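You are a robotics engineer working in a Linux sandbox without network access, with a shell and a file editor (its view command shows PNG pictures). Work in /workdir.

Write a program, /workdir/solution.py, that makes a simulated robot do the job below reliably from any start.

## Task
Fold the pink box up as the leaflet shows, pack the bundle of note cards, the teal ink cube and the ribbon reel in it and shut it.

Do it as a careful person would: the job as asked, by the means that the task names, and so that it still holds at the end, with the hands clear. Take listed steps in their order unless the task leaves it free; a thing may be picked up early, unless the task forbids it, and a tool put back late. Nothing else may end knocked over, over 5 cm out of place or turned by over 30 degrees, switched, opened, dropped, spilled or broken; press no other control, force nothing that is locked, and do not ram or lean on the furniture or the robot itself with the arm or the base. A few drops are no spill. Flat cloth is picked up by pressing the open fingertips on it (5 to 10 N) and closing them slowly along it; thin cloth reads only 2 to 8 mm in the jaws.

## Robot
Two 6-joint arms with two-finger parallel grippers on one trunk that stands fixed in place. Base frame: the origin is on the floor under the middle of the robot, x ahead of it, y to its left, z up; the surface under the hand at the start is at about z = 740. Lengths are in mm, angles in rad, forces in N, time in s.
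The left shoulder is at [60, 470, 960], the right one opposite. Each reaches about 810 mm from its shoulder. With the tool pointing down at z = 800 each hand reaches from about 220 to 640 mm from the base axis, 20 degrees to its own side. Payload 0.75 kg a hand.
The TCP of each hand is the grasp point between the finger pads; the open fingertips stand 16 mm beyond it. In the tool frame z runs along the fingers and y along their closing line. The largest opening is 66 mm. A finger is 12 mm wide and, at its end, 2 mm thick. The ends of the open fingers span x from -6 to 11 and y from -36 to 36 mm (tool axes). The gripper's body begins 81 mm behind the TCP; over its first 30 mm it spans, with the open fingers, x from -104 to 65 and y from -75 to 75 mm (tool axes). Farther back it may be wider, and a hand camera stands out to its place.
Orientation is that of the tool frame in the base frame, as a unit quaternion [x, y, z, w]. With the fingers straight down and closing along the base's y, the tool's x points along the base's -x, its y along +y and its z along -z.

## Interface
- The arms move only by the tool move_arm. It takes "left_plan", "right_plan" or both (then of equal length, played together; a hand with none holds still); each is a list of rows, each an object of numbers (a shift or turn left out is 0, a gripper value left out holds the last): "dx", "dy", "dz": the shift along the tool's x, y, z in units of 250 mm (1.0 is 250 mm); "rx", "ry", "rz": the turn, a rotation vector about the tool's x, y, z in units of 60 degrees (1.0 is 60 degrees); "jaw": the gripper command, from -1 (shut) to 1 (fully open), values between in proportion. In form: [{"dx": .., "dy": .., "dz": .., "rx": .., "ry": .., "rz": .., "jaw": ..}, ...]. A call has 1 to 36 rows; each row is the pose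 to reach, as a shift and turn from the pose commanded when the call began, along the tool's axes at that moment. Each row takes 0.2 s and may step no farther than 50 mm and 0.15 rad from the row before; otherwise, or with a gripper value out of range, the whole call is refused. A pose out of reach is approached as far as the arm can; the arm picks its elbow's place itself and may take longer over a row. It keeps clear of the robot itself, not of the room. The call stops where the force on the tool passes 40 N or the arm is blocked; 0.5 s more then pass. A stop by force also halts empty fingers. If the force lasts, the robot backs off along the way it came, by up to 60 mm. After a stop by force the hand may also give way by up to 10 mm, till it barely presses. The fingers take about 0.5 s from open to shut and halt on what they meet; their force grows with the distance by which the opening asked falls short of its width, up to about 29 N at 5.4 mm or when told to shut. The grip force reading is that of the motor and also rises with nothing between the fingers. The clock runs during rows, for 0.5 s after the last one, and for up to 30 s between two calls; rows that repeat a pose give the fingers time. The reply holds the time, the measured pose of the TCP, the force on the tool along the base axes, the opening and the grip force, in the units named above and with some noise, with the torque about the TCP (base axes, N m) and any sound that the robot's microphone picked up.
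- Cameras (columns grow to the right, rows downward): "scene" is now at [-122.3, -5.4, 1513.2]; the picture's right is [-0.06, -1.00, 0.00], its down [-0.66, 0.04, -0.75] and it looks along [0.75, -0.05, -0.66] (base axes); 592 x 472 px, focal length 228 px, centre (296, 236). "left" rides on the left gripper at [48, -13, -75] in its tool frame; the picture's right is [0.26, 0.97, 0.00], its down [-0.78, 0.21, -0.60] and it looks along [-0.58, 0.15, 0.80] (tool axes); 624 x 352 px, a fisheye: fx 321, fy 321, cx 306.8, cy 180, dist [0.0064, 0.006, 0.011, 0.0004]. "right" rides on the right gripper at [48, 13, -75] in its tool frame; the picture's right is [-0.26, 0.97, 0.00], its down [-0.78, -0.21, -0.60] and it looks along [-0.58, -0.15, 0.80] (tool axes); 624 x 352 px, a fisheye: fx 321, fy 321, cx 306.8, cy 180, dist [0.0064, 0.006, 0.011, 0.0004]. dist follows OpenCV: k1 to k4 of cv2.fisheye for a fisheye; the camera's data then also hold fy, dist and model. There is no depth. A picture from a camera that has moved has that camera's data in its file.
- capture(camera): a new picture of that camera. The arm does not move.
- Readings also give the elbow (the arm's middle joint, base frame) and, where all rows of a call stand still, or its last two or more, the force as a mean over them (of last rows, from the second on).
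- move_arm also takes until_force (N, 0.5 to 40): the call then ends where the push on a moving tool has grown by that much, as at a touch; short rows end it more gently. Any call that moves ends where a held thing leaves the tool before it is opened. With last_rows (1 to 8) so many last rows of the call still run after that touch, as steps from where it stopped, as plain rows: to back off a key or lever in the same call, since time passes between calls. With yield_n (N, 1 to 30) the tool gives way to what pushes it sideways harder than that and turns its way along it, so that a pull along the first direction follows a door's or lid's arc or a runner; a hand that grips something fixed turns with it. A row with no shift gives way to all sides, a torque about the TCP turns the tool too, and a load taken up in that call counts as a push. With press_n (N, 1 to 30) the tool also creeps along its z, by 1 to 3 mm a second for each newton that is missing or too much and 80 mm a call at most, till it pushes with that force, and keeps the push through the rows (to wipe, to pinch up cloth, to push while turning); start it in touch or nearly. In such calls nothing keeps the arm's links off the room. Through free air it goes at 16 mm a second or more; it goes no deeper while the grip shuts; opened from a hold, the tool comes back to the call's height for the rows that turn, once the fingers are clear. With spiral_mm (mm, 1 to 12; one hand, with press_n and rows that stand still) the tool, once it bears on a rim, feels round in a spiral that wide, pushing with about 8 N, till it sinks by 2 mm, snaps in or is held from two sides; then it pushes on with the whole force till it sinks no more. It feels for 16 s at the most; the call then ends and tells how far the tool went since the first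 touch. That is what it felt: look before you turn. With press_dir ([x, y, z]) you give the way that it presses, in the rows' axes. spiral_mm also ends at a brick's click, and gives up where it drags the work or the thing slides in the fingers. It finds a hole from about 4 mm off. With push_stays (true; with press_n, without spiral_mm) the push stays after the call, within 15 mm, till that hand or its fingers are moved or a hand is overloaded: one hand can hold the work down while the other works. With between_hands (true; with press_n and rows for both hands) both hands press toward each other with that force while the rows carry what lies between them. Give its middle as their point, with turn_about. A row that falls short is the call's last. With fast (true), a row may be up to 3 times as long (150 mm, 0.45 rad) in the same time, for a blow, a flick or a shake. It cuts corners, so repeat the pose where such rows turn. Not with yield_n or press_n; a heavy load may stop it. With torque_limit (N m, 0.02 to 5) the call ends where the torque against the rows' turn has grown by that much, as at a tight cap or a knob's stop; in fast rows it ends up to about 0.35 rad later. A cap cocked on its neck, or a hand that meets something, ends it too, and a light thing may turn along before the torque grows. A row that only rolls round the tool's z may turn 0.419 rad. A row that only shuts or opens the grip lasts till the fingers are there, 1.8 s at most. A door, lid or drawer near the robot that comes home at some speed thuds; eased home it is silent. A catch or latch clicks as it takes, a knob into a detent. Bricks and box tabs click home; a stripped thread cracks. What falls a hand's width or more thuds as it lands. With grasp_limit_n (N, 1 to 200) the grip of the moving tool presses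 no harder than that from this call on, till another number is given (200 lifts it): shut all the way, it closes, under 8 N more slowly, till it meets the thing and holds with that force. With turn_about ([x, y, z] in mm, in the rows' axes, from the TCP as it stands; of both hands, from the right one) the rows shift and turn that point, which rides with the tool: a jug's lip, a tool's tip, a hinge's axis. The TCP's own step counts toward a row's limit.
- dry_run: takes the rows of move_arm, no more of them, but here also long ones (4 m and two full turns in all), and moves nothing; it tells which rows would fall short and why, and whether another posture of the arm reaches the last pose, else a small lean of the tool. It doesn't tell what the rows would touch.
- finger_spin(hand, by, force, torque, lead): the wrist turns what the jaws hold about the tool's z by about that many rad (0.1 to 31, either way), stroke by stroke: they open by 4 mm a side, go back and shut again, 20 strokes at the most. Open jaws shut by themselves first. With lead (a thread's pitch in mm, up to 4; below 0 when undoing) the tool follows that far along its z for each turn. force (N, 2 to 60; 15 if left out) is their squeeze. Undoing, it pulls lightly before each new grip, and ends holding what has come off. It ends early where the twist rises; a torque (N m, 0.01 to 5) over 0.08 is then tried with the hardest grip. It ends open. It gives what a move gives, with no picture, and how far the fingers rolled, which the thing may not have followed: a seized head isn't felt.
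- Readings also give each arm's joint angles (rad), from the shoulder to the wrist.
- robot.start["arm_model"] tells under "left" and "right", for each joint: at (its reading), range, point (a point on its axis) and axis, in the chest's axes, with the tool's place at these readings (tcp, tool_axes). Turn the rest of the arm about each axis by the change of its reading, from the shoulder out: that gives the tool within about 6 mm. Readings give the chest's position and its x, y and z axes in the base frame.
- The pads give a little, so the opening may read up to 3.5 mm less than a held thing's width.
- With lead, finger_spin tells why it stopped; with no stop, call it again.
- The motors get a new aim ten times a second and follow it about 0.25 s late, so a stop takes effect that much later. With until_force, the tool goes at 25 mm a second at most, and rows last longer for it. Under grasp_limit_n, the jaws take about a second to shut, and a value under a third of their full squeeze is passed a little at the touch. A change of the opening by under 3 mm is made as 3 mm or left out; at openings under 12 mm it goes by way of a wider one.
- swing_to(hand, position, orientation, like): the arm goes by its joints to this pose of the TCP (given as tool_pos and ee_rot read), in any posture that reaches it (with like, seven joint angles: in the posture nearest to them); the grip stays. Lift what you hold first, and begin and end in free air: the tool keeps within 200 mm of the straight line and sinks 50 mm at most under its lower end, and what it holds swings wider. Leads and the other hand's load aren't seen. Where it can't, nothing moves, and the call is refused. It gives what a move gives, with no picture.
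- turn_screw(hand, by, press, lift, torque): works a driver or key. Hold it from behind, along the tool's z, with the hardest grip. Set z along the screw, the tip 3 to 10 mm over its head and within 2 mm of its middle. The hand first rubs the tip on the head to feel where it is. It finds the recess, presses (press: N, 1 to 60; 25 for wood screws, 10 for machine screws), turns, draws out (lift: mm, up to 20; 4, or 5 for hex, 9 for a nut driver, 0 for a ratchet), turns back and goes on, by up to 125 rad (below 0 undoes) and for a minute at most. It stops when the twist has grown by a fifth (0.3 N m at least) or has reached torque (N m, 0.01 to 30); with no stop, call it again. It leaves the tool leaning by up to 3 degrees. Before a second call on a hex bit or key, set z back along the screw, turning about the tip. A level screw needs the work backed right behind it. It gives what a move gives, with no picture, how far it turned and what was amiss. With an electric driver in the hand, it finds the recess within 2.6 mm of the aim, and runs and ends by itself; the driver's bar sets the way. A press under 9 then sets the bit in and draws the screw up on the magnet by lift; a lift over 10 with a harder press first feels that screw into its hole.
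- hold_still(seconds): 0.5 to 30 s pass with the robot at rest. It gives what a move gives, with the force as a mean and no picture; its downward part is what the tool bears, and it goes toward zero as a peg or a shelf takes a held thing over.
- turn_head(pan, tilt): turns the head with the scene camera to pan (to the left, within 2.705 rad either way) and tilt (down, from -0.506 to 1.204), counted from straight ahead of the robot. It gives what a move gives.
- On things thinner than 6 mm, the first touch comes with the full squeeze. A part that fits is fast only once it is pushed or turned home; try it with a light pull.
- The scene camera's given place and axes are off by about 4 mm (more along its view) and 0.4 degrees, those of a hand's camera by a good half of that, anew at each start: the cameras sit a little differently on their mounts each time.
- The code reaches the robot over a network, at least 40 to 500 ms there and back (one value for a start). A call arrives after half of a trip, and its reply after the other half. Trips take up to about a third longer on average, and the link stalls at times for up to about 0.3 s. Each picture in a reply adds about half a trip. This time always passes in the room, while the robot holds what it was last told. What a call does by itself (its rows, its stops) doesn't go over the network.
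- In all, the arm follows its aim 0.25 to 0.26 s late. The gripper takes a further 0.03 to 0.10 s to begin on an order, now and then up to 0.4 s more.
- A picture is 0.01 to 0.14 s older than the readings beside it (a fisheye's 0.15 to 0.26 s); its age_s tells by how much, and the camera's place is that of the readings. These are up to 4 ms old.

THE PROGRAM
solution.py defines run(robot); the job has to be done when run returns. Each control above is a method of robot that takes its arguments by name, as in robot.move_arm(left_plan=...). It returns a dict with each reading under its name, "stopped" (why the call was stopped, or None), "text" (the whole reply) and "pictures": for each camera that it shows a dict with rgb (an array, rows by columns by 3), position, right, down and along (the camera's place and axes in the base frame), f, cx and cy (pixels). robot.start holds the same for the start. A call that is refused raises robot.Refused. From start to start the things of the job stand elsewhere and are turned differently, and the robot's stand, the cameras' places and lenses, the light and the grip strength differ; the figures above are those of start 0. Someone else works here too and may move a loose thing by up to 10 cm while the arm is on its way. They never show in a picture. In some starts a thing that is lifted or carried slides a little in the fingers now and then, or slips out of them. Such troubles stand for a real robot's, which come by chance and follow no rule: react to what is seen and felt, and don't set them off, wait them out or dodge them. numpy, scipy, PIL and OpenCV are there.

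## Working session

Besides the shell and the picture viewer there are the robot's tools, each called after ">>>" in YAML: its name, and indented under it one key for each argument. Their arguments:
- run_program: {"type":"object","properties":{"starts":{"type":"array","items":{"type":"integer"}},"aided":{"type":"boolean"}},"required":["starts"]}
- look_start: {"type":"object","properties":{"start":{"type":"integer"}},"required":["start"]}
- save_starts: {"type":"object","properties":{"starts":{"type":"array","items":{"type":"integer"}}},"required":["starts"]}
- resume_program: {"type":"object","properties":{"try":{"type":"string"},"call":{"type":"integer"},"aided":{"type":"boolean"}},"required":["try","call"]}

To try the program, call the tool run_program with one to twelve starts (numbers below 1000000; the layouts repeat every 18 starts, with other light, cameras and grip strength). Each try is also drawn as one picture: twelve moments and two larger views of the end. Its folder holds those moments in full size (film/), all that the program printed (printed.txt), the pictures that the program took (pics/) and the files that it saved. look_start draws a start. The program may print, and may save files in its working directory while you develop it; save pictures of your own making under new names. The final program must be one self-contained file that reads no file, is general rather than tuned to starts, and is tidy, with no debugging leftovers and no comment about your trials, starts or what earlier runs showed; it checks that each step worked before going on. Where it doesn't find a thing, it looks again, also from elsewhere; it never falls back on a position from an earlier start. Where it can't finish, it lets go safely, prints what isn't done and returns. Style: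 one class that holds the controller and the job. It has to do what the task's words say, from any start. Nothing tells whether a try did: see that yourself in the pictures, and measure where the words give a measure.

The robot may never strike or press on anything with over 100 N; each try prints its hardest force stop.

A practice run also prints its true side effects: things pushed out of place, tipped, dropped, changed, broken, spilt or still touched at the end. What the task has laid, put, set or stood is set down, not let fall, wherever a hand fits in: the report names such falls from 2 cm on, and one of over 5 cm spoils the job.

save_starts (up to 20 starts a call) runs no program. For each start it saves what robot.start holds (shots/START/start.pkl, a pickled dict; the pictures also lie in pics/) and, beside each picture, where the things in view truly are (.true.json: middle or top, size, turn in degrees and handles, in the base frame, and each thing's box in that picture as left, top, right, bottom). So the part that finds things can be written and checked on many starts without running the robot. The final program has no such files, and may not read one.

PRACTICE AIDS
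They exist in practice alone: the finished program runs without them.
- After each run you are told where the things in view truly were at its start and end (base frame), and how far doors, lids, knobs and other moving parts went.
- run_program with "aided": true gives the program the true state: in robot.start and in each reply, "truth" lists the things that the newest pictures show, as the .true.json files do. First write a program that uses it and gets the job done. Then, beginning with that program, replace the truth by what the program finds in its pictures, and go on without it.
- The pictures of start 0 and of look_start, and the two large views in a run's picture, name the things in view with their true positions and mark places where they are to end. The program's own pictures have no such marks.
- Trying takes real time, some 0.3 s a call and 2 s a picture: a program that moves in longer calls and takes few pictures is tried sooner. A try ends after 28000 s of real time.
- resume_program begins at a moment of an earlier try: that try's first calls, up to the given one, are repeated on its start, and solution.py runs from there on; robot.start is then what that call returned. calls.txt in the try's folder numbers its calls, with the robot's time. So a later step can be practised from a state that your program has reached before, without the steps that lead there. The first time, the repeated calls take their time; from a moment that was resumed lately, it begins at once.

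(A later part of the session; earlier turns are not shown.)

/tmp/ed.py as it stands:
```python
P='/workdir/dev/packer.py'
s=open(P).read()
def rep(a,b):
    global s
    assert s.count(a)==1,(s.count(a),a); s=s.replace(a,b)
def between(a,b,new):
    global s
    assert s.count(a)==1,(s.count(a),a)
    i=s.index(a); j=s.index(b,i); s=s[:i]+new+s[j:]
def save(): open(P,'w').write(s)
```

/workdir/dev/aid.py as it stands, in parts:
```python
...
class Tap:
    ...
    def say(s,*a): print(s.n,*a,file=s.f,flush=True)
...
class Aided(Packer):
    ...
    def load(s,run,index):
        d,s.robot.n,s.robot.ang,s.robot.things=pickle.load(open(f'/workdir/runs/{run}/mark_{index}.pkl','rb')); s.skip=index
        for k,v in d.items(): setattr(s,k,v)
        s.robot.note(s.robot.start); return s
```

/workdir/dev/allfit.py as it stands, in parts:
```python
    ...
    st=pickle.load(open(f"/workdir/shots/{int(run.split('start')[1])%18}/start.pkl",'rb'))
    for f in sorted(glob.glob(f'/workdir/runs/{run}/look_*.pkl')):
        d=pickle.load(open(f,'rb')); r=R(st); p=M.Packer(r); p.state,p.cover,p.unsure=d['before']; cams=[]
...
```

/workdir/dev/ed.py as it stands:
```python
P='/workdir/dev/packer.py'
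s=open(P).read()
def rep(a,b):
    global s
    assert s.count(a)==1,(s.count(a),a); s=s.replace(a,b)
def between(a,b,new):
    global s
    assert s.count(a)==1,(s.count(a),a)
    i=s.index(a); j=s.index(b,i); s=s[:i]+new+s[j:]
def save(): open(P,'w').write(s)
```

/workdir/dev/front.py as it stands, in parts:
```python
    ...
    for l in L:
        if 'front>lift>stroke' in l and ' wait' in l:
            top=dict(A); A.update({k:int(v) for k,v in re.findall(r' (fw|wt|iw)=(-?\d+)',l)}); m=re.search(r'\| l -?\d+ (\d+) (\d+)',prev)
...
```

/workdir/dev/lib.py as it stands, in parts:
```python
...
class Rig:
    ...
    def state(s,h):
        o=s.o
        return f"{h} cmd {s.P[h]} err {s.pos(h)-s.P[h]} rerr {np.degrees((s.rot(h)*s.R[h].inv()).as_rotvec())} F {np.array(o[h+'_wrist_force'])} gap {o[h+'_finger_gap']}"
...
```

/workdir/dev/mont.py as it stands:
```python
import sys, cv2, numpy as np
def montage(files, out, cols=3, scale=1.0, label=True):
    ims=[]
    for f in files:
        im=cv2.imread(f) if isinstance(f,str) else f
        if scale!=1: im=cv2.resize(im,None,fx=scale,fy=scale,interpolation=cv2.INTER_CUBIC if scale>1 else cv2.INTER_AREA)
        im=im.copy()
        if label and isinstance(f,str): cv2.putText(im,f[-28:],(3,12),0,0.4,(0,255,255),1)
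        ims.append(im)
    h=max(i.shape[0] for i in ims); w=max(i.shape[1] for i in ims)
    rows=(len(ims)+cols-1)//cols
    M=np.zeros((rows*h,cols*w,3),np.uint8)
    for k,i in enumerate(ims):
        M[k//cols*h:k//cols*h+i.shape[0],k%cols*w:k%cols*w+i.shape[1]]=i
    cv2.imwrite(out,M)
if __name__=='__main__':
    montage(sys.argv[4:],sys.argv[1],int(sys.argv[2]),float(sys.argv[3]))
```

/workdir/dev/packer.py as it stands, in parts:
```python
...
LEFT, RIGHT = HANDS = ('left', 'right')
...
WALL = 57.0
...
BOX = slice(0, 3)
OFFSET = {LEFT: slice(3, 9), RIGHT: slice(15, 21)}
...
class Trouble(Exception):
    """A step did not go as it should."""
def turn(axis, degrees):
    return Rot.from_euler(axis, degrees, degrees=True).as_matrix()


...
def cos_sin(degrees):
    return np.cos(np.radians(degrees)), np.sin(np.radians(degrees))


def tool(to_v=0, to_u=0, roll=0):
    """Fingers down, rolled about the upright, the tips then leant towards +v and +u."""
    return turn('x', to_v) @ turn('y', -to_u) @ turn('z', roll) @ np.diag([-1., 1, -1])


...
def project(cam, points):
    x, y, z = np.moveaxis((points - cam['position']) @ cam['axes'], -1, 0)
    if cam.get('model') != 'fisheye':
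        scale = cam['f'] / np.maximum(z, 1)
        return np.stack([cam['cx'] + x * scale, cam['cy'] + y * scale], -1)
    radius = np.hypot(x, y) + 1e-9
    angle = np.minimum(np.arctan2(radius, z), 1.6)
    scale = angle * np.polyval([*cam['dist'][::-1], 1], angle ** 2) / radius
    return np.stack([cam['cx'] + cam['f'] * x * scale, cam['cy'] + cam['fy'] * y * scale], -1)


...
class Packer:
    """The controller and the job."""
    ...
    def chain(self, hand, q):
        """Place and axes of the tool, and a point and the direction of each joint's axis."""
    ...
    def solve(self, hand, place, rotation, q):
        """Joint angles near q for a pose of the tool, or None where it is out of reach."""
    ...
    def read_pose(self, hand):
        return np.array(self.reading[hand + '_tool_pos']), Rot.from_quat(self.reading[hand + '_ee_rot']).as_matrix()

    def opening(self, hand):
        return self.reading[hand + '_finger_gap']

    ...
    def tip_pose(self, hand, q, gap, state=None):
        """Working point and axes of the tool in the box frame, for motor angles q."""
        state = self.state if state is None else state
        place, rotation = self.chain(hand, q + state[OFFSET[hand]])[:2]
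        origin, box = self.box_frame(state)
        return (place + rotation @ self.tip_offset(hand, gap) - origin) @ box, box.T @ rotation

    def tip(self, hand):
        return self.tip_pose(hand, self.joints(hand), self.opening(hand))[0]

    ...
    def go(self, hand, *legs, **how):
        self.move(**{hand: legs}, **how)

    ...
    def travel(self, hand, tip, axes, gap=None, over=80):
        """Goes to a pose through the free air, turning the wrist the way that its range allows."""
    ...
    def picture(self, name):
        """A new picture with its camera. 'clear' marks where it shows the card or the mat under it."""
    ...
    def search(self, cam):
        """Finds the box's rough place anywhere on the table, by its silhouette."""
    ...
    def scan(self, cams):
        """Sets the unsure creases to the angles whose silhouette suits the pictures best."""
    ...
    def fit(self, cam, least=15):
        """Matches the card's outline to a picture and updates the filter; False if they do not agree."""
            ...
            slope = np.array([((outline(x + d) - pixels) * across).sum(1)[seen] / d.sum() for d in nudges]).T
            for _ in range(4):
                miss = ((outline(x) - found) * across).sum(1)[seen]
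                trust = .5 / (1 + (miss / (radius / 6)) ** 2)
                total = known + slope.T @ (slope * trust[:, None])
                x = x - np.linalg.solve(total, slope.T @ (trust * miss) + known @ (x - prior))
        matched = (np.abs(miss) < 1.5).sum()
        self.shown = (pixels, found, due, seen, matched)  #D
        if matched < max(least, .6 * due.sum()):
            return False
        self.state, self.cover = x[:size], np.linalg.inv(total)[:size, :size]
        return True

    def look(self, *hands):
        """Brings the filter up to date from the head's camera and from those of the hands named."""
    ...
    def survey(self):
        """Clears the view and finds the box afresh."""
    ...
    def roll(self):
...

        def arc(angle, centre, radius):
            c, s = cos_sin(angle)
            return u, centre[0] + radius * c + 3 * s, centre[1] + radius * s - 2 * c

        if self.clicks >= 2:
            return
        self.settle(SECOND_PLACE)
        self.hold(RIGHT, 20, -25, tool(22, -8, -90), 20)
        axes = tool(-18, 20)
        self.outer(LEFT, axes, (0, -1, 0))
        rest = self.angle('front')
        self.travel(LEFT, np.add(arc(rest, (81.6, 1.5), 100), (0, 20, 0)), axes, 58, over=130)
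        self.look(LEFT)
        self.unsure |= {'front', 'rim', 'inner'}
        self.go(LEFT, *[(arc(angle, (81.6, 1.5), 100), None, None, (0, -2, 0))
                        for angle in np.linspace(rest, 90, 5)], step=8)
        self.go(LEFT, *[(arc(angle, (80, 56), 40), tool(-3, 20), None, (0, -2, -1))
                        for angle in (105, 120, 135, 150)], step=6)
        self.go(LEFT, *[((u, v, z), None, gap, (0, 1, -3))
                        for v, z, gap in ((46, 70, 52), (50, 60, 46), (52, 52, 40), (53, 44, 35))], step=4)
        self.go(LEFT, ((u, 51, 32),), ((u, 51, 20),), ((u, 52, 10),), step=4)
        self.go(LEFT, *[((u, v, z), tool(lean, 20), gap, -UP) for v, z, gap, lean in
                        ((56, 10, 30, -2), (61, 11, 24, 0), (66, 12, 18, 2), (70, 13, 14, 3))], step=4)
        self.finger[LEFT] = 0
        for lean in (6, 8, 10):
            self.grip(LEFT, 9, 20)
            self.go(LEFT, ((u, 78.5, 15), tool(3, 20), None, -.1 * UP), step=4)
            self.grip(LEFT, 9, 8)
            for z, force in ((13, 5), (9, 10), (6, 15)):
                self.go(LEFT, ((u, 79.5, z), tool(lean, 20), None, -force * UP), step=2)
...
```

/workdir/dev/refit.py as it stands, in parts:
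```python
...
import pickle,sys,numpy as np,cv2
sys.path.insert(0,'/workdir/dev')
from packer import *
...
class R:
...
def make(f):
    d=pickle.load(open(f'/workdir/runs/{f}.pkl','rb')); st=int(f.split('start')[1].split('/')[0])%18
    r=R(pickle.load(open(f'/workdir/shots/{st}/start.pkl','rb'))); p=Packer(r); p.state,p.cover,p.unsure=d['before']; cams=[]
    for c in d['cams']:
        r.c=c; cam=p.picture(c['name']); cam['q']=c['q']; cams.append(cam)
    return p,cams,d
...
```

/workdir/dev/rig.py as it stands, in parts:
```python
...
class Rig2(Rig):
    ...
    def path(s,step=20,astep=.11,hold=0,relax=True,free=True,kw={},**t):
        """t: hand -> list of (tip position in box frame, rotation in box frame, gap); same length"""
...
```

View /tmp/a.png

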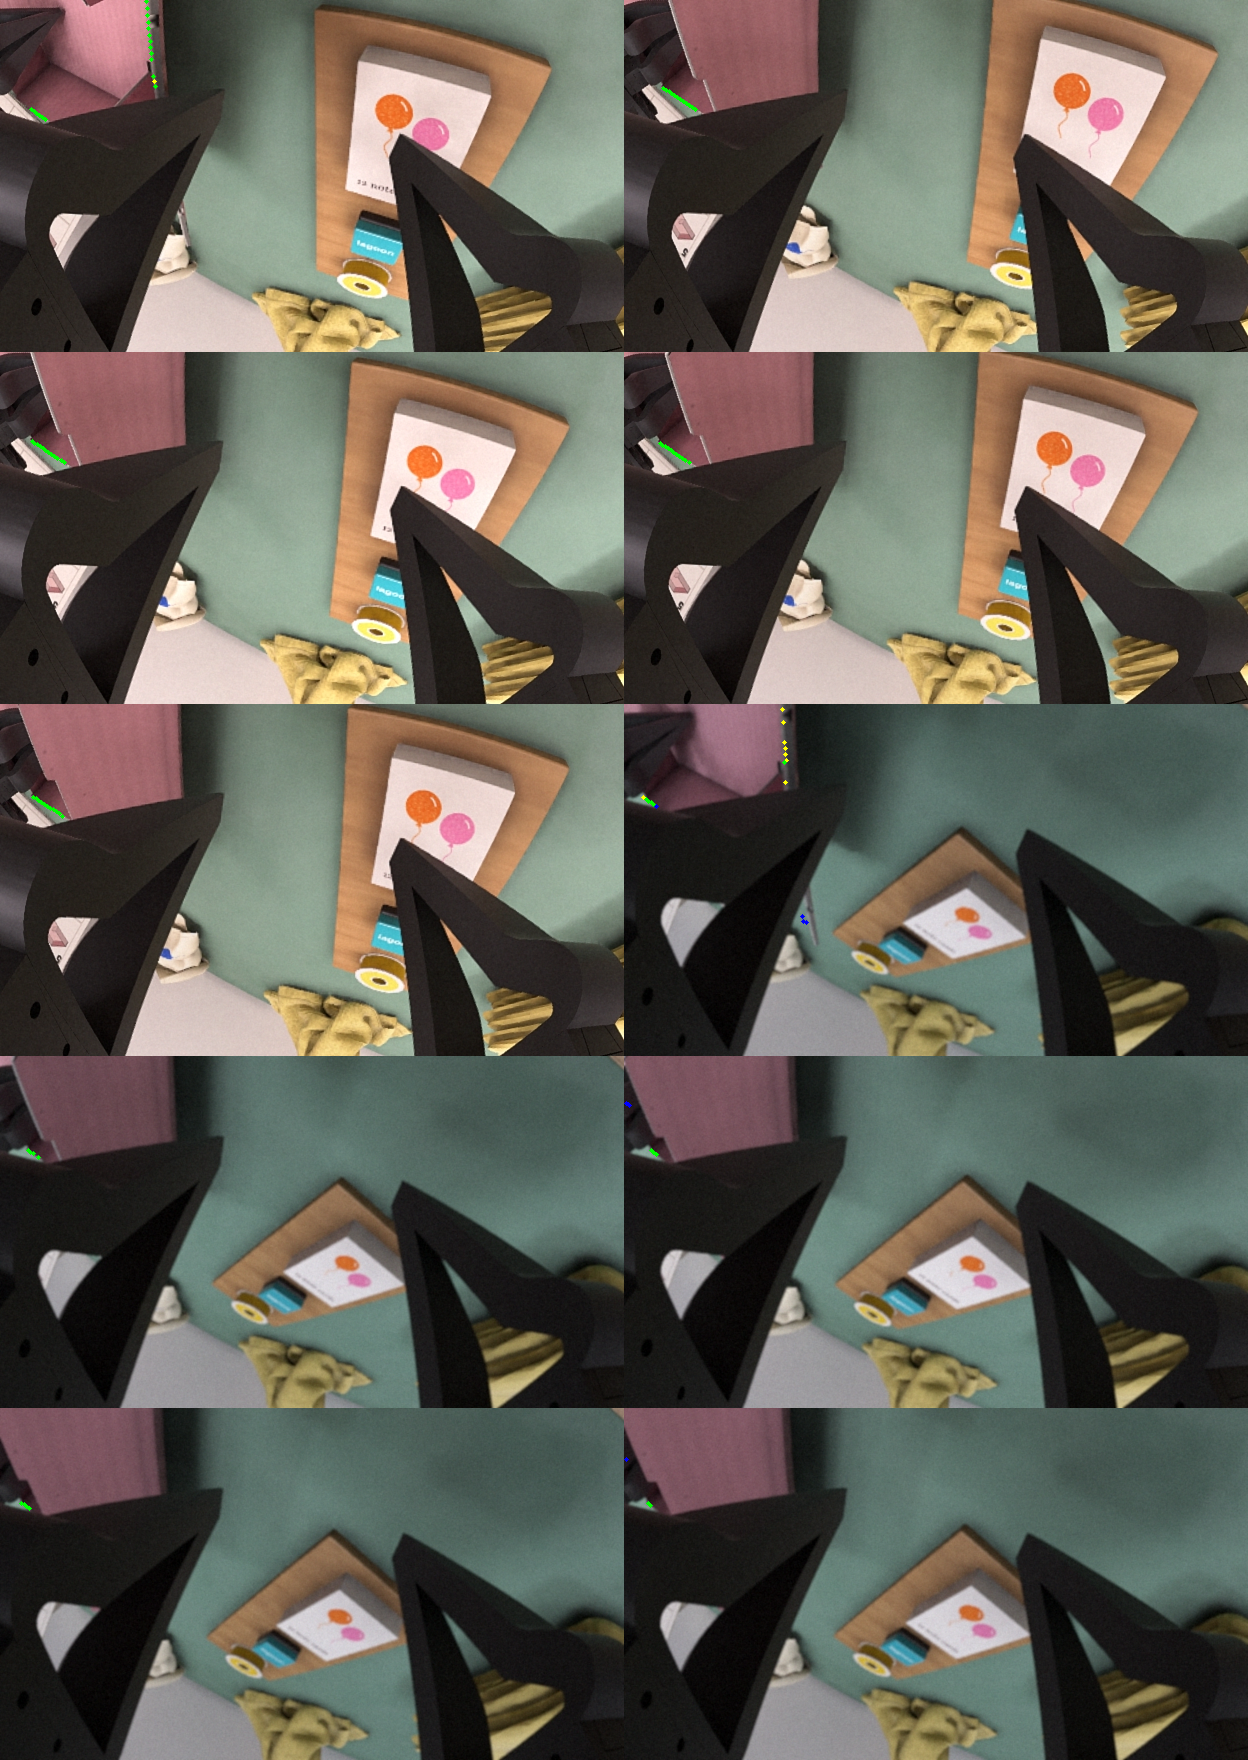

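```bash
cd /workdir; cat > /tmp/r.py <<'EOF'
import sys,json,glob; sys.path.insert(0,'/workdir/dev')
from refit import *
np.set_printoptions(precision=1,suppress=True,linewidth=200)
import collections
G=collections.defaultdict(list)
for run in sorted(glob.glob('runs/08[235]_start*')+glob.glob('runs/094_start*')+glob.glob('runs/104_start*')):
    st=int(run.split('start')[1])%18
    p=Packer(R(pickle.load(open(f'/workdir/shots/{st}/start.pkl','rb'))))
    k=collections.Counter()
    for f in sorted(glob.glob(run+'/look_*.pkl')):
        d=pickle.load(open(f,'rb'))
        if len(d['cams'])<2: continue
        h=d['cams'][1]['name']; q=d['cams'][1]['q']
        a,b=d['before'][0].copy(),d['after'].copy()
        w=re.sub(r':\d+','',d['where']).strip('>'); 
        if w=='roll': k[w]+=1; w+=str(k[w])
        if w=='front>lift': w+=' up' if d['ang'].get('fw',0)>25 else ' flat'
        if w=='side>lift': w+=' up' if max(d['ang'].get('ls' if h=='right' else 'rs',0),0)>20 else ' flat'
        # shift through the arm's offsets alone, and in all
        c=a.copy(); c[OFFSET[h]]=b[OFFSET[h]]
        G[w,h].append(np.r_[p.tip_pose(h,q,0,b)[0]-p.tip_pose(h,q,0,a)[0],p.tip_pose(h,q,0,c)[0]-p.tip_pose(h,q,0,a)[0]])
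for w,a in G.items():
    a=np.array(a); print(w,len(a),'mean',a.mean(0),'sd',a.std(0),'max',np.abs(a).max(0))
EOF
python3 /tmp/r.py
```

```text
('calibrate>settle>drag', 'left') 66 mean [-0.1  0.2  1.7  0.8 -1.1  1.7] sd [4.1 4.9 3.1 3.1 3.9 3.1] max [14.4 15.3  9.4  9.8 12.9  9.4]
('calibrate>settle>drag', 'right') 66 mean [ 1.4 -1.6 -0.4  0.5 -1.2 -0.4] sd [3.  3.6 1.8 2.4 3.6 1.8] max [ 8.2 11.3  6.   6.3 11.2  6. ]
('calibrate', 'right') 252 mean [-0.2  0.3 -0.  -0.2  0.4 -0. ] sd [1.3 1.4 0.2 0.7 0.8 0.2] max [5.2 6.2 1.2 3.2 4.  1.2]
('calibrate', 'left') 210 mean [-0.4  0.1  0.  -0.1  0.   0. ] sd [1.  1.3 0.2 0.6 0.6 0.2] max [5.6 5.8 0.5 3.3 3.3 0.5]
('side>lift flat', 'right') 82 mean [-0.4  0.2  0.  -0.1 -0.1  0. ] sd [1.3 1.3 0.1 0.2 0.1 0.1] max [3.3 3.6 0.2 0.6 0.4 0.2]
('side>lift up', 'right') 41 mean [ 0.5  0.3  0.  -0.   0.1  0. ] sd [0.3 0.5 0.  0.1 0.  0. ] max [1.3 1.3 0.  0.2 0.2 0. ]
('side', 'right') 43 mean [ 3.5  2.7  0.  -0.1  0.   0. ] sd [1.1 1.2 0.  0.  0.  0. ] max [5.8 5.2 0.  0.2 0.1 0. ]
('side>lift flat', 'left') 84 mean [-0.1 -0.  -0.  -0.1  0.1 -0. ] sd [1.  1.2 0.  0.3 0.2 0. ] max [2.8 3.6 0.1 0.9 0.7 0.1]
('side>lift up', 'left') 41 mean [-0.6 -0.4  0.   0.  -0.2  0. ] sd [0.4 0.6 0.  0.1 0.1 0. ] max [1.6 2.5 0.  0.4 0.5 0. ]
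('side', 'left') 41 mean [-3.   1.5  0.1  0.  -0.3  0.1] sd [1.1 0.9 0.1 0.1 0.4 0.1] max [6.2 3.9 0.3 0.3 1.4 0.3]
('ear', 'right') 164 mean [ 0.4 -0.5 -0.   0.   0.  -0. ] sd [0.9 1.5 0.  0.2 0.2 0. ] max [2.7 4.5 0.2 0.6 0.5 0.2]
('ear>settle>slide>take_wall', 'right') 10 mean [ 1.1  0.3 -0.  -0.1 -0.1 -0. ] sd [0.9 1.1 0.  0.1 0.2 0. ] max [2.2 2.2 0.1 0.3 0.3 0.1]
('front>lift flat', 'left') 163 mean [-0.4  0.5 -0.  -0.  -0.  -0. ] sd [0.7 0.5 0.  0.1 0.  0. ] max [3.  2.5 0.  0.3 0.2 0. ]
('front>lift up', 'left') 40 mean [-0.1 -1.7  0.1  0.1 -0.3  0.1] sd [0.6 0.4 0.  0.1 0.2 0. ] max [1.4 2.5 0.2 0.3 0.7 0.2]
('roll>settle>slide>take_wall', 'right') 41 mean [ 0.2 -0.8 -0.  -0.1 -0.  -0. ] sd [0.8 0.6 0.  0.1 0.  0. ] max [2.7 2.2 0.1 0.3 0.1 0.1]
('roll1', 'left') 41 mean [ 0.1  0.5  0.   0.  -0.   0. ] sd [0.4 0.5 0.  0.  0.1 0. ] max [1.1 2.  0.1 0.3 0.4 0.1]
('roll2', 'left') 41 mean [-2.  -0.6 -0.   0.  -0.  -0. ] sd [0.9 0.9 0.1 0.1 0.2 0.1] max [4.  3.1 0.2 0.2 0.4 0.2]
('back>clamp>take_wall', 'left') 38 mean [ 0.1 -0.2  0.  -0.   0.1  0. ] sd [0.4 0.3 0.1 0.1 0.1 0.1] max [1.3 0.8 0.1 0.2 0.3 0.1]
('wing>twist', 'right') 152 mean [-0.7  0.5 -0.  -0.  -0.  -0. ] sd [1.2 1.4 0.2 0.4 0.1 0.2] max [4.3 3.6 0.6 1.3 0.3 0.6]
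('flap>twist', 'right') 76 mean [ 0.2  0.4 -0.  -0.   0.  -0. ] sd [1.3 0.6 0.  0.  0.  0. ] max [3.8 1.8 0.1 0.1 0.1 0.1]
('shut>raise_lid', 'left') 38 mean [-0.3  0.3  0.1  0.1 -0.3  0.1] sd [0.7 1.3 0.4 0.5 1.1 0.4] max [1.5 3.9 1.4 1.5 3.9 1.4]
('shut>tuck', 'left') 38 mean [ 0.6 -1.5  0.   0.1 -0.1  0. ] sd [1.3 1.4 0.1 0.1 0.1 0.1] max [4.7 4.  0.2 0.3 0.3 0.2]
('side>settle>drag', 'left') 14 mean [ 0.4  1.5 -0.   0.   0.1 -0. ] sd [0.5 0.9 0.  0.1 0.1 0. ] max [1.7 2.8 0.  0.2 0.3 0. ]
('side>settle>drag', 'right') 14 mean [ 0.  -0.6 -0.  -0.   0.  -0. ] sd [0.3 0.4 0.  0.1 0.  0. ] max [0.6 1.6 0.1 0.3 0.1 0.1]
('front>settle>slide>take_wall', 'right') 7 mean [-4.   1.8 -0.  -0.  -0.1 -0. ] sd [1.  0.8 0.  0.1 0.  0. ] max [5.5 2.6 0.  0.1 0.2 0. ]
```

```bash
cd /workdir; cp dev/packer.py dev/old/packer_103.py; cat > /tmp/r.py <<'EOF'
import sys,json,glob; sys.path.insert(0,'/workdir/dev')
from refit import *
cv2.setNumThreads(1)
np.set_printoptions(precision=1,suppress=True,linewidth=200)
import collections
from multiprocessing import Pool
def one(f):
    try: p,cams,d=make(f[5:-4])
    except FileNotFoundError: return None
    if len(cams)<2: return None
    p.cover[BOX,BOX]+=np.diag([3,3,.02])**2; p.scan(cams)
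    if not p.fit(cams[0]): return None
    a,C=p.state.copy(),p.cover.copy(); ok=p.fit(cams[1]); h=cams[1]['name']; q=cams[1]['q']; e=p.state-a
    return re.sub(r':\d+','',d['where']).strip('>'),h,ok,p.shown[4],e@np.linalg.solve(C,e),p.tip_pose(h,q,0)[0]-p.tip_pose(h,q,0,a)[0],f
fs=[f for run in sorted(glob.glob('runs/094_start*')+glob.glob('runs/104_start*')) for f in sorted(glob.glob(run+'/look_*.pkl'))]
with Pool(4) as P: res=[r for r in P.map(one,fs,8) if r]
G=collections.defaultdict(list)
for r in res: G[r[:2]].append(r)
for w,a in G.items():
    g=[r for r in a if r[2]]
    print(w,len(a),'ok',len(g),'n',g and np.percentile([r[3] for r in g],[0,50]),'chi',g and np.percentile([r[4] for r in g],[50,90,100]),'shift',g and np.percentile([np.linalg.norm(r[5]) for r in g],[50,90,100]))
EOF
nproc; time python3 /tmp/r.py
```

```text
2
('calibrate>settle>drag', 'left') 28 ok 28 n [ 61. 141.] chi [ 0.9  5.2 11.3] shift [ 3.9 11.7 18.7]
('calibrate>settle>drag', 'right') 28 ok 28 n [43.  80.5] chi [0.9 3.3 5.2] shift [ 2.2  8.2 13. ]
('calibrate', 'right') 90 ok 90 n [47.  64.5] chi [ 0.9  2.9 10. ] shift [1.4 2.9 6.2]
('calibrate', 'left') 75 ok 75 n [16. 66.] chi [0.8 2.1 6.7] shift [1.2 2.8 5.9]
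('side>lift', 'right') 45 ok 45 n [25. 43.] chi [0.4 1.  1.4] shift [0.7 1.1 1.4]
('side', 'right') 16 ok 16 n [39. 63.] chi [1.2 3.  4.7] shift [0.9 1.3 1.6]
('side>lift', 'left') 46 ok 46 n [ 57.  124.5] chi [0.8 1.8 4.2] shift [1.  1.9 3.3]
('side', 'left') 15 ok 15 n [ 91. 115.] chi [2.  3.6 5. ] shift [1.8 2.6 3.5]
('ear', 'right') 60 ok 58 n [40. 61.] chi [1.8 4.5 6.3] shift [1.4 2.3 3.5]
('front>settle>slide>take_wall', 'right') 2 ok 2 n [63. 64.] chi [0.8 0.8 0.8] shift [1.3 1.3 1.3]
('front>lift', 'left') 77 ok 77 n [36. 54.] chi [0.7 2.7 4.9] shift [0.7 1.5 2.1]
('roll>settle>slide>take_wall', 'right') 15 ok 15 n [60. 64.] chi [0.4 1.2 1.8] shift [0.8 1.1 1.7]
('roll', 'left') 30 ok 15 n [33. 38.] chi [1.2 1.9 2.5] shift [1.2 1.8 2. ]
('back>clamp>take_wall', 'left') 12 ok 12 n [36. 38.] chi [0.3 0.6 1.3] shift [0.7 1.2 1.3]
('wing>twist', 'right') 48 ok 48 n [ 17.  105.5] chi [1.8 5.4 8.5] shift [1.1 2.1 2.9]
('flap>twist', 'right') 24 ok 24 n [61.  88.5] chi [1.3 3.5 8.8] shift [1.  1.8 2.1]
('shut>raise_lid', 'left') 12 ok 12 n [34. 42.] chi [1.1 2.2 2.4] shift [1.  1.9 2.2]
('shut>tuck', 'left') 12 ok 12 n [37.  62.5] chi [3.5 4.5 4.7] shift [1.3 2.  2.1]
('ear>settle>slide>take_wall', 'right') 4 ok 4 n [65.  66.5] chi [1.1 1.3 1.3] shift [0.8 1.3 1.4]
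('side>settle>drag', 'left') 5 ok 5 n [ 90. 130.] chi [1.8 2.  2. ] shift [0.7 1.  1. ]
('side>settle>drag', 'right') 5 ok 5 n [70. 72.] chi [0.2 0.9 1.4] shift [0.6 0.7 0.7]
real	5m51.196s
user	10m3.696s
sys	0m2.985s
```

```bash
cd /workdir/dev; cat > /tmp/e.py <<'EOF'
from ed import *
rep('''        if matched < max(least, .6 * due.sum()):
            return False
''','''        surprise = (x - prior) @ known @ (x - prior)
        self.leap = surprise  #D
        if matched < max(least, .6 * due.sum(), min(2 * surprise, 40)):
            return False
''')
rep('''        u = -35

        def arc(angle, centre, radius):
            c, s = cos_sin(angle)
            return u, centre[0] + radius * c + 3 * s, centre[1] + radius * s - 2 * c

''','''        u = -35

        def behind(front, bend, reach=45):
            return (u, 81.6, 1.5) + turn('x', front) @ ((0, 54, 0) + turn('x', bend) @ (0, reach, -2.5))

''')
rep('''        rest = self.angle('front')
        self.travel(LEFT, np.add(arc(rest, (81.6, 1.5), 100), (0, 20, 0)), axes, 58, over=130)
        self.look(LEFT)
        self.unsure |= {'front', 'rim', 'inner'}
        self.go(LEFT, *[(arc(angle, (81.6, 1.5), 100), None, None, (0, -2, 0))
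                        for angle in np.linspace(rest, 90, 5)], step=8)
        self.go(LEFT, *[(arc(angle, (80, 56), 40), tool(-3, 20), None, (0, -2, -1))
                        for angle in (105, 120, 135, 150)], step=6)
        self.go(LEFT, *[((u, v, z), None, gap, (0, 1, -3))
                        for v, z, gap in ((46, 70, 52), (50, 60, 46), (52, 52, 40), (53, 44, 35))], step=4)
        self.go(LEFT, ((u, 51, 32),), ((u, 51, 20),), ((u, 52, 10),), step=4)
''','''        rest, bent = self.angle('front'), np.clip(self.angle('rim') + self.angle('inner'), 0, 55)
        self.travel(LEFT, behind(rest, bent) + (0, 22, 0), axes, 58, over=130)
        self.look()
        self.unsure |= {'front', 'rim', 'inner'}
        self.go(LEFT, *[(behind(front, bent), None, None, (0, -2, 0)) for front in np.linspace(rest, 90, 5)], step=8)
        self.go(LEFT, *[(behind(91, bend, 41), tool(-3, 20), None, (0, -2, -1))
                        for bend in np.linspace(bent, 60, 5)[1:]], step=6)
        # The fingers stay wide apart till the outer one is down beside the front wall.
        self.go(LEFT, *[((u, v, z), None, gap, (0, 1, -3))
                        for v, z, gap in ((46, 70, 58), (48, 55, 55), (49, 40, 50))], step=4)
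        if self.tip(LEFT)[2] > WALL - 2:
            raise Trouble('a finger has come down on the front wall')
        self.go(LEFT, ((u, 51, 34), None, 35), ((u, 51, 20),), ((u, 52, 10),), step=4)
''')
save()
EOF
PYTHONPATH=. python3 /tmp/e.py; cd ..; cat > /tmp/r.py <<'EOF'
import sys,json,glob; sys.path.insert(0,'/workdir/dev')
from refit import *
from PIL import Image
np.set_printoptions(precision=1,suppress=True)
for st,lk in ((301,348),):
    p,cams,d=make(f'104_start{st}/look_{lk}')
    pl,ax=p.chain(LEFT,cams[1]['q'])[:2]; rel=(cams[1]['position']-pl)@ax; rax=ax.T@cams[1]['axes']
    f='runs/103_start301/pics/379_left.png'; n=379; cs=[]
    for g,name in ((f.replace(f'{n}_left',f'{n-1}_scene'),'scene'),(f,'left')):
        c=json.load(open(g[:-4]+'.json')); c['rgb']=np.array(Image.open(g).convert('RGB')); p.robot.c=c; cam=p.picture(name)
        if name=='left':
            A=cam['axes']@rax.T; cam['q']=p.solve(LEFT,cam['position']-A@rel,Rot.from_matrix(A).as_matrix(),cams[1]['q'])
        cs.append(cam)
    p.cover[BOX,BOX]+=np.diag([5,5,.04])**2
    p.search(cs[0]); print(p.fit(cs[0]),p.leap,p.fit(cs[1]),p.leap,p.shown[4])
EOF
python3 /tmp/r.py; grep -n "STEP 9" runs/104*/log.txt runs/094*/log.txt | head -20
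```

```text
True 0.8200008294370886 False 13.670850095461407 18
runs/104_start165/log.txt:343:343 === STEP 9 roll in the inner wall []
runs/104_start301/log.txt:324:326 === STEP 9 roll in the inner wall []
runs/104_start302/log.txt:331:331 === STEP 9 roll in the inner wall []
runs/094_start131/log.txt:287:289 === STEP 9 roll in the inner wall []
runs/094_start132/log.txt:399:398 === STEP 9 roll in the inner wall []
runs/094_start133/log.txt:361:363 === STEP 9 roll in the inner wall []
runs/094_start134/log.txt:315:318 === STEP 9 roll in the inner wall []
runs/094_start135/log.txt:403:403 === STEP 9 roll in the inner wall []
runs/094_start136/log.txt:332:336 === STEP 9 roll in the inner wall []
runs/094_start137/log.txt:274:274 === STEP 9 roll in the inner wall []
runs/094_start138/log.txt:299:299 === STEP 9 roll in the inner wall []
runs/094_start141/log.txt:430:432 === STEP 9 roll in the inner wall []
runs/094_start144/log.txt:310:312 === STEP 9 roll in the inner wall []
runs/094_start150/log.txt:366:366 === STEP 9 roll in the inner wall []
runs/094_start152/log.txt:310:312 === STEP 9 roll in the inner wall []
```

```bash
cd /workdir; cat > dev/skew.py <<'EOF'
from aid import *
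class Skew(Aided):
    errs=[]
    def look(s,*hs):
        super().look(*hs)
        if sys._getframe(1).f_code.co_name=='roll' and not hs and s.errs:
            du,dv,dz=s.errs.pop(0); s.state[:2]+=du,dv; packer.TABLE=740.+dz; s.robot.say('SKEW',du,dv,dz)
    def let_go(s):
        super().let_go(); packer.TABLE=740.
EOF
cat > solution.py <<'EOF'
import sys; sys.path.insert(0,'/workdir/dev')
from skew import *
def run(robot):
    s=Skew(robot,stop=10).load('104_start301',9); s.errs=[(0,-8,0)]; s.run()
EOF
```

```text
(no output)
```

>>> resume_program:
  try: "104_start301"
  call: 326
  aided: true

```text
start 301: the program ran to its end; ended at 895 s after 53 calls; force stops 0; side effects: none; picture: runs/106_start301/film.png
truly, at the start (base frame, mm): pink box middle [381.0, -105.0, 741.0], turned 169.0 degrees; bundle of note cards middle [337.0, 164.0, 757.0], turned 107.0 degrees; pink box inside top [381.0, -107.0, 743.0], turned 169.0 degrees; teal ink cube middle [425.0, 191.0, 757.0], turned 107.0 degrees; ribbon reel middle [498.0, 214.0, 757.0], turned 107.0 degrees; pink box right side middle [265.0, -83.0, 741.0], turned to 0.0 degrees (shut 90.0, open 0.0); pink box right front ear middle [286.0, 23.0, 741.0], turned to -0.0 degrees (shut 90.0, open 0.0); pink box right back ear middle [245.0, -188.0, 741.0], turned to 0.0 degrees (shut 90.0, open 0.0); pink box front wall middle [402.0, 1.0, 741.0], turned to -0.0 degrees (shut 90.0, open 0.0); pink box wall top middle [408.0, 30.0, 741.0], turned to -0.0 degrees (shut 90.0, open 0.0); pink box back wall middle [360.0, -212.0, 741.0], turned to -0.0 degrees (shut 90.0, open 0.0); order board middle [412.0, 187.0, 744.0], turned 107.0 degrees; pink box inner wall middle [414.0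, 59.0, 741.0], turned to -0.0 degrees (shut 90.0, open 0.0); pink box left side middle [497.0, -128.0, 741.0], turned to 0.0 degrees (shut 90.0, open 0.0); pink box right lid wing middle [234.0, -295.0, 741.0], turned to 0.0 degrees (shut 90.0, open 0.0); pink box left front ear middle [518.0, -23.0, 741.0], turned to -0.0 degrees (shut 90.0, open 0.0)
truly, at the end (base frame, mm): pink box middle [352.0, -81.0, 741.0], turned -177.0 degrees; bundle of note cards middle [337.0, 164.0, 757.0], turned 107.0 degrees; pink box inside top [352.0, -83.0, 743.0], turned -177.0 degrees; teal ink cube middle [425.0, 191.0, 757.0], turned 107.0 degrees; ribbon reel middle [498.0, 214.0, 757.0], turned 107.0 degrees; pink box wall top middle [349.0, -3.0, 795.0], turned to 79.1 degrees (shut 90.0, open 0.0); pink box inner wall middle [349.0, -7.0, 770.0], turned to 100.0 degrees (shut 90.0, open 0.0); pink box right front ear middle [286.0, -6.0, 768.0], turned to 89.6 degrees (shut 90.0, open 0.0); pink box front wall middle [349.0, 0.0, 768.0], turned to 89.6 degrees (shut 90.0, open 0.0); pink box left back ear middle [419.0, -159.0, 769.0], turned to 85.8 degrees (shut 90.0, open 0.0); pink box left side middle [444.0, -77.0, 768.0], turned to 88.8 degrees (shut 90.0, open 0.0); pink box right back ear middle [293.0, -165.0, 768.0], turned to 85.5 degrees (shut 90.0, open 0.0); pink box right side middle [261.0, -85.0, 768.0], turned to 89.2 degrees (shut 90.0, open 0.0); pink box left front ear middle [411.0, 0.0, 769.0], turned to 89.6 degrees (shut 90.0, open 0.0); pink box back wall middle [357.0, -190.0, 741.0], turned to 0.0 degrees (shut 90.0, open 0.0); pink box lid middle [362.0, -292.0, 741.0], turned to -0.0 degrees (shut 90.0, open 0.0)
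truly, parts that move: pink box right side turns from 90 (shut) to 0 (open) degrees: 0 at the start, 0 to 147 on the way, 89.2 at the end; pink box right front ear turns from 90 (shut) to 0 (open) degrees: -0 at the start, -28.1 to 147 on the way, 89.6 at the end; pink box right back ear turns from 90 (shut) to 0 (open) degrees: 0 at the start, -28.1 to 145.8 on the way, 85.5 at the end; pink box front wall turns from 90 (shut) to 0 (open) degrees: -0 at the start, -1.4 to 90.9 on the way, 89.6 at the end; pink box wall top turns from 90 (shut) to 0 (open) degrees: -0 at the start, -0.3 to 97.6 on the way, 79.1 at the end; pink box back wall turns from 90 (shut) to 0 (open) degrees: -0 at the start, -1 to 3 on the way, 0 at the end; pink box inner wall turns from 90 (shut) to 0 (open) degrees: -0 at the start, -1.5 to 110.7 on the way, 100 at the end; pink box left side turns from 90 (shut) to 0 (open) degrees: 0 at the start, 0 to 144 on the way, 88.8 at the end
Not done: lift the back wall, fold in a wing, fold in the flap, pack the bundle of note cards, pack the teal ink cube, pack the ribbon reel, shut the lid
```

```bash
cd /workdir; sed -n '/roll>travel/,$p' runs/106_start301/log.txt; sed -i 's/(0,-8,0)/(0,8,0)/' solution.py
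```

```text
346 roll>travel:474 | l -36 175 68 e -1 2 -4 F -2 1 -2 g58.0 | 350 -76 1 
347 >roll:952 LOOK  s220/225 err [-0.9 -5.3 -0.7] fw=46/42 wt=0/7
347 SKEW 0 -8 0
348 >roll:954 | l -35 81 100 e 0 -2 -1 F -5 15 0 g57.6 | 350 -77 1 rfe=90 fw=90 wt=11 iw=4 lfe=90
349 >roll:955 | l -35 47 77 e 0 1 -1 F -5 20 4 g57.2 | 350 -77 1 rs=86 rfe=98 wt=52 iw=13 lfe=96
350 >roll:958 | l -34 48 43 e 1 -1 3 F -3 7 8 g49.7 | 350 -77 1 rs=90 rfe=89 fw=86 wt=89 iw=27 ls=90 lfe=89
351 !! stopped in row 11 (left hand): the held thing left the tool; the commanded pose is now the measured one
352 >roll:962 | l -33 53 11 e 2 1 1 F 3 -7 4 g34.9 | 350 -78 1 fw=90 wt=98 iw=52
353 >roll:963 | l -32 61 16 e 3 -9 3 F -3 13 1 g25.2 | 351 -79 2 t2 fw=89 wt=96 bw=2 iw=64
354 >roll:967 grip | l -32 74 17 e 3 -3 3 F -5 21 1 g24.1 | 351 -79 2 t3 wt=92 iw=69
355 >roll:968 | l -32 77 18 e 3 -2 3 F 5 -15 -10 g17.6 | 351 -79 2 t3 wt=78 iw=92
356 >roll:969 grip | l -32 77 18 e 3 -1 3 F 6 -18 -9 g16.9 | 351 -79 1 t3 wt=76 iw=94
357 >roll:971 | l -32 77 16 e 3 -2 3 F -5 18 3 g17.3 | 351 -79 1 t2 
358 >roll:971 | l -33 78 12 e 2 -2 3 F -3 11 5 g17.6 | 351 -79 2 bw=0
359 >roll:971 | l -33 78 12 e 2 -2 6 F -5 18 14 g17.6 | 351 -79 2 
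360 >roll:972 | l -33 78 12 e 2 -2 6 F -6 15 -1 g17.6 | 351 -80 2 ls=88
361 >roll:967 grip | l -32 79 12 e 3 -0 6 F -3 7 1 g9.0 | 352 -82 2 fw=90 wt=70 iw=110
362 >roll:968 | l -32 79 13 e 3 0 -2 F 9 -21 -12 g8.6 | 352 -82 2 t1 
363 >roll:969 grip | l -32 79 13 e 3 0 -2 F 6 -14 -12 g9.0 | 352 -82 2 t1 
364 >roll:971 | l -32 78 15 e 3 -1 2 F -7 23 4 g9.7 | 352 -82 2 t1 wt=76 iw=104
365 >roll:971 | l -33 77 12 e 2 -2 3 F -4 15 9 g10.1 | 352 -83 2 
366 >roll:971 | l -33 77 12 e 2 -2 6 F -3 11 13 g10.1 | 352 -83 2 wt=78 iw=102
367 >roll:972 | l -33 77 12 e 2 -2 6 F 0 -2 -1 g10.1 | 352 -83 2 
368 >roll:967 grip | l -33 77 12 e 2 -2 6 F -2 7 -2 g9.7 | 352 -83 2 
369 >roll:968 | l -33 78 15 e 2 -0 -0 F 9 -23 -12 g8.6 | 352 -82 2 t1 wt=73 iw=107
370 >roll:969 grip | l -33 78 15 e 2 -0 0 F 9 -19 -11 g8.6 | 352 -82 2 t1 
371 >roll:971 | l -32 79 15 e 3 -1 2 F -4 16 4 g10.4 | 352 -82 2 t1 wt=79 iw=101
372 !! heard: click, click
372 >roll:971 | l -33 78 12 e 2 -2 3 F -3 15 8 g11.2 | 352 -83 3 
373 >roll:971 | l -33 78 11 e 2 -2 5 F -2 7 13 g11.2 | 352 -83 3 
374 >roll:972 | l -33 77 12 e 2 -2 6 F -6 20 -2 g10.8 | 352 -83 3 t1 
375 >roll:975 grip | l -31 77 13 e 4 -2 7 F -0 3 -3 g23.8 | 352 -83 3 
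376 roll>rise:460 | l -28 73 87 e 3 -4 7 F 5 -17 -1 g23.8 | 352 -83 3 
377 roll>rise:460 | r 20 -21 84 e 1 2 4 F -6 -5 -1 g0.0 | 352 -81 3 
379 >roll:983 LOOK  s229/230 l38/39 err [ 0.4 -6.3 -1.5] wt=83/79
379 --- END 9 True t=894 sum=0 rs=89 rfe=90 rbe=86 fw=90 wt=79 iw=100 ls=89 lfe=90 lbe=86
```

>>> resume_program:
  try: "104_start301"
  call: 326
  aided: true

```text
start 301: the program ran to its end; ended at 871 s after 38 calls; force stops 0; side effects: none; picture: runs/107_start301/film.png
truly, at the start (base frame, mm): pink box middle [381.0, -105.0, 741.0], turned 169.0 degrees; bundle of note cards middle [337.0, 164.0, 757.0], turned 107.0 degrees; pink box inside top [381.0, -107.0, 743.0], turned 169.0 degrees; teal ink cube middle [425.0, 191.0, 757.0], turned 107.0 degrees; ribbon reel middle [498.0, 214.0, 757.0], turned 107.0 degrees; pink box right side middle [265.0, -83.0, 741.0], turned to 0.0 degrees (shut 90.0, open 0.0); pink box right front ear middle [286.0, 23.0, 741.0], turned to -0.0 degrees (shut 90.0, open 0.0); pink box right back ear middle [245.0, -188.0, 741.0], turned to 0.0 degrees (shut 90.0, open 0.0); pink box front wall middle [402.0, 1.0, 741.0], turned to -0.0 degrees (shut 90.0, open 0.0); pink box wall top middle [408.0, 30.0, 741.0], turned to -0.0 degrees (shut 90.0, open 0.0); pink box back wall middle [360.0, -212.0, 741.0], turned to -0.0 degrees (shut 90.0, open 0.0); order board middle [412.0, 187.0, 744.0], turned 107.0 degrees; pink box inner wall middle [414.0, 59.0, 741.0], turned to -0.0 degrees (shut 90.0, open 0.0); pink box left side middle [497.0, -128.0, 741.0], turned to 0.0 degrees (shut 90.0, open 0.0); pink box right lid wing middle [234.0, -295.0, 741.0], turned to 0.0 degrees (shut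 90.0, open 0.0); pink box left front ear middle [518.0, -23.0, 741.0], turned to -0.0 degrees (shut 90.0, open 0.0)
truly, at the end (base frame, mm): pink box middle [349.0, -73.0, 741.0], turned 179.0 degrees; bundle of note cards middle [337.0, 164.0, 757.0], turned 107.0 degrees; pink box inside top [349.0, -75.0, 743.0], turned 179.0 degrees; teal ink cube middle [425.0, 191.0, 757.0], turned 107.0 degrees; ribbon reel middle [498.0, 214.0, 757.0], turned 107.0 degrees; pink box wall top middle [351.0, 6.0, 795.0], turned to 80.0 degrees (shut 90.0, open 0.0); pink box right front ear middle [289.0, 7.0, 768.0], turned to 89.6 degrees (shut 90.0, open 0.0); pink box inner wall middle [351.0, 2.0, 770.0], turned to 99.1 degrees (shut 90.0, open 0.0); pink box front wall middle [351.0, 9.0, 768.0], turned to 89.6 degrees (shut 90.0, open 0.0); pink box left back ear middle [410.0, -155.0, 769.0], turned to 85.9 degrees (shut 90.0, open 0.0); pink box left side middle [441.0, -75.0, 768.0], turned to 88.8 degrees (shut 90.0, open 0.0); pink box right back ear middle [284.0, -152.0, 768.0], turned to 85.5 degrees (shut 90.0, open 0.0); pink box right side middle [257.0, -70.0, 768.0], turned to 89.3 degrees (shut 90.0, open 0.0); pink box back wall middle [346.0, -181.0, 741.0], turned to 0.0 degrees (shut 90.0, open 0.0); pink box left front ear middle [414.0, 4.0, 769.0], turned to 89.6 degrees (shut 90.0, open 0.0); pink box lid middle [344.0, -284.0, 741.0], turned to -0.0 degrees (shut 90.0, open 0.0)
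truly, parts that move: pink box right side turns from 90 (shut) to 0 (open) degrees: 0 at the start, 0 to 90.1 on the way, 89.3 at the end; pink box right front ear turns from 90 (shut) to 0 (open) degrees: -0 at the start, -0 to 92 on the way, 89.6 at the end; pink box right back ear turns from 90 (shut) to 0 (open) degrees: 0 at the start, 0 to 85.7 on the way, 85.5 at the end; pink box front wall turns from 90 (shut) to 0 (open) degrees: -0 at the start, -0 to 90.6 on the way, 89.6 at the end; pink box wall top turns from 90 (shut) to 0 (open) degrees: -0 at the start, -0 to 97.2 on the way, 80 at the end; pink box back wall turns from 90 (shut) to 0 (open) degrees: -0 at the start, -0 to 0.4 on the way, 0 at the end; pink box inner wall turns from 90 (shut) to 0 (open) degrees: -0 at the start, -0 to 109.3 on the way, 99.1 at the end; pink box left side turns from 90 (shut) to 0 (open) degrees: 0 at the start, 0 to 90.1 on the way, 88.8 at the end
Not done: lift the back wall, fold in a wing, fold in the flap, pack the bundle of note cards, pack the teal ink cube, pack the ribbon reel, shut the lid
```

```bash
cd /workdir; sed -n '/roll>travel/,$p' runs/107_start301/log.txt
```

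```text
346 roll>travel:474 | l -37 175 68 e -2 2 -4 F -2 4 -3 g58.0 | 351 -78 1 
347 >roll:952 LOOK  s218/221 err [-1.1 -5.2 -1.1] fw=46/42 wt=0/7
347 SKEW 0 8 0
348 >roll:954 | l -34 80 103 e 1 -2 2 F -5 14 2 g58.0 | 351 -78 1 rfe=88 fw=81 wt=11 iw=4 lfe=88
349 >roll:955 | l -34 43 83 e 1 -3 6 F -4 14 6 g58.0 | 351 -79 1 rfe=92 fw=91 wt=38 iw=13 lfe=93
350 >roll:958 | l -34 47 49 e 1 -2 9 F -4 9 13 g49.7 | 351 -79 1 rs=90 rfe=89 fw=85 wt=90 iw=26 ls=90 lfe=89
351 >roll:962 | l -36 49 13 e -1 -3 3 F 0 -4 7 g35.6 | 350 -78 0 fw=89 wt=97 iw=62
352 >roll:963 | l -36 61 15 e -1 -9 2 F -3 5 2 g18.4 | 349 -73 -1 wt=80 iw=88
353 >roll:967 grip | l -36 73 15 e -1 -4 2 F -5 13 4 g13.0 | 349 -74 -1 wt=70 iw=104 ls=88
354 >roll:968 | l -36 75 15 e -1 -4 0 F 7 -24 -9 g8.6 | 349 -74 -1 iw=109
355 >roll:969 grip | l -36 75 16 e -1 -4 1 F 4 -13 -11 g9.0 | 349 -74 -1 
356 >roll:971 | l -35 76 15 e 0 -3 2 F -4 13 5 g9.4 | 349 -73 -1 wt=75 iw=105
357 >roll:971 | l -35 76 15 e 0 -3 6 F -1 2 13 g9.7 | 349 -73 -1 wt=79 iw=102
358 !! heard: click, click
358 >roll:971 | l -36 76 8 e -1 -3 2 F 1 -1 14 g9.7 | 349 -73 -1 
359 >roll:972 | l -36 76 8 e -1 -3 2 F -3 9 -1 g9.7 | 349 -73 -1 
360 >roll:975 grip | l -35 77 8 e 0 -3 2 F 3 -8 -2 g23.8 | 349 -73 -2 iw=99
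361 roll>rise:460 | l -34 75 79 e 1 -2 -1 F 3 -7 -1 g23.8 | 349 -73 -2 
362 roll>rise:460 | r 13 -34 82 e -0 -0 2 F -5 -2 -1 g0.0 | 349 -73 -1 
364 >roll:983 LOOK  s209/217 l37/41 err [ 0.8 -5.  -1.7] 
364 --- END 9 True t=871 sum=0 rs=89 rfe=90 rbe=86 fw=90 wt=80 iw=99 ls=89 lfe=90 lbe=86
```

```bash
cd /workdir; grep -n capture runs/103_start165/calls.txt | tail -34 | tr '\n' ' '; cat > solution.py <<'EOF'
import sys; sys.path.insert(0,'/workdir/dev')
from skew import *
RUN='104_start301'
def run(robot):
    s=Skew(robot,skip=9,stop=10)
    d=pickle.load(open(f'/workdir/runs/{RUN}/mark_9.pkl','rb'))[0]
    s.state,s.cover,s.lead=d['state'],d['cover'],d['lead']; s.state[:3]=*SECOND_PLACE,0
    for h in HANDS: s.command[h]=s.read_pose(h); s.gap[h]=s.opening(h)
    s.unsure={'front','rim','inner'}; s.survey(); s.run()
EOF
```

```text
375:375 846.2 s capture 376:376 846.4 s capture 389:389 871.7 s capture 390:390 871.9 s capture 403:403 899.1 s capture 404:404 899.2 s capture 409:409 916.6 s capture 410:410 916.7 s capture 418:418 935.1 s capture 420:420 941.4 s capture 425:425 953.0 s capture 426:426 953.1 s capture 437:437 984.5 s capture 439:439 990.6 s capture 440:440 990.8 s capture 448:448 1008.4 s capture 450:450 1014.4 s capture 455:455 1026.3 s capture 456:456 1026.5 s capture 467:467 1058.5 s capture 469:469 1065.2 s capture 474:474 1077.1 s capture 475:475 1077.2 s capture 486:486 1108.9 s capture 488:488 1115.1 s capture 489:489 1115.2 s capture 497:497 1133.1 s capture 499:499 1139.2 s capture 504:504 1151.0 s capture 505:505 1151.1 s capture 516:516 1181.4 s capture 518:518 1188.1 s capture 523:523 1200.0 s capture 524:524 1200.1 s capture 
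```

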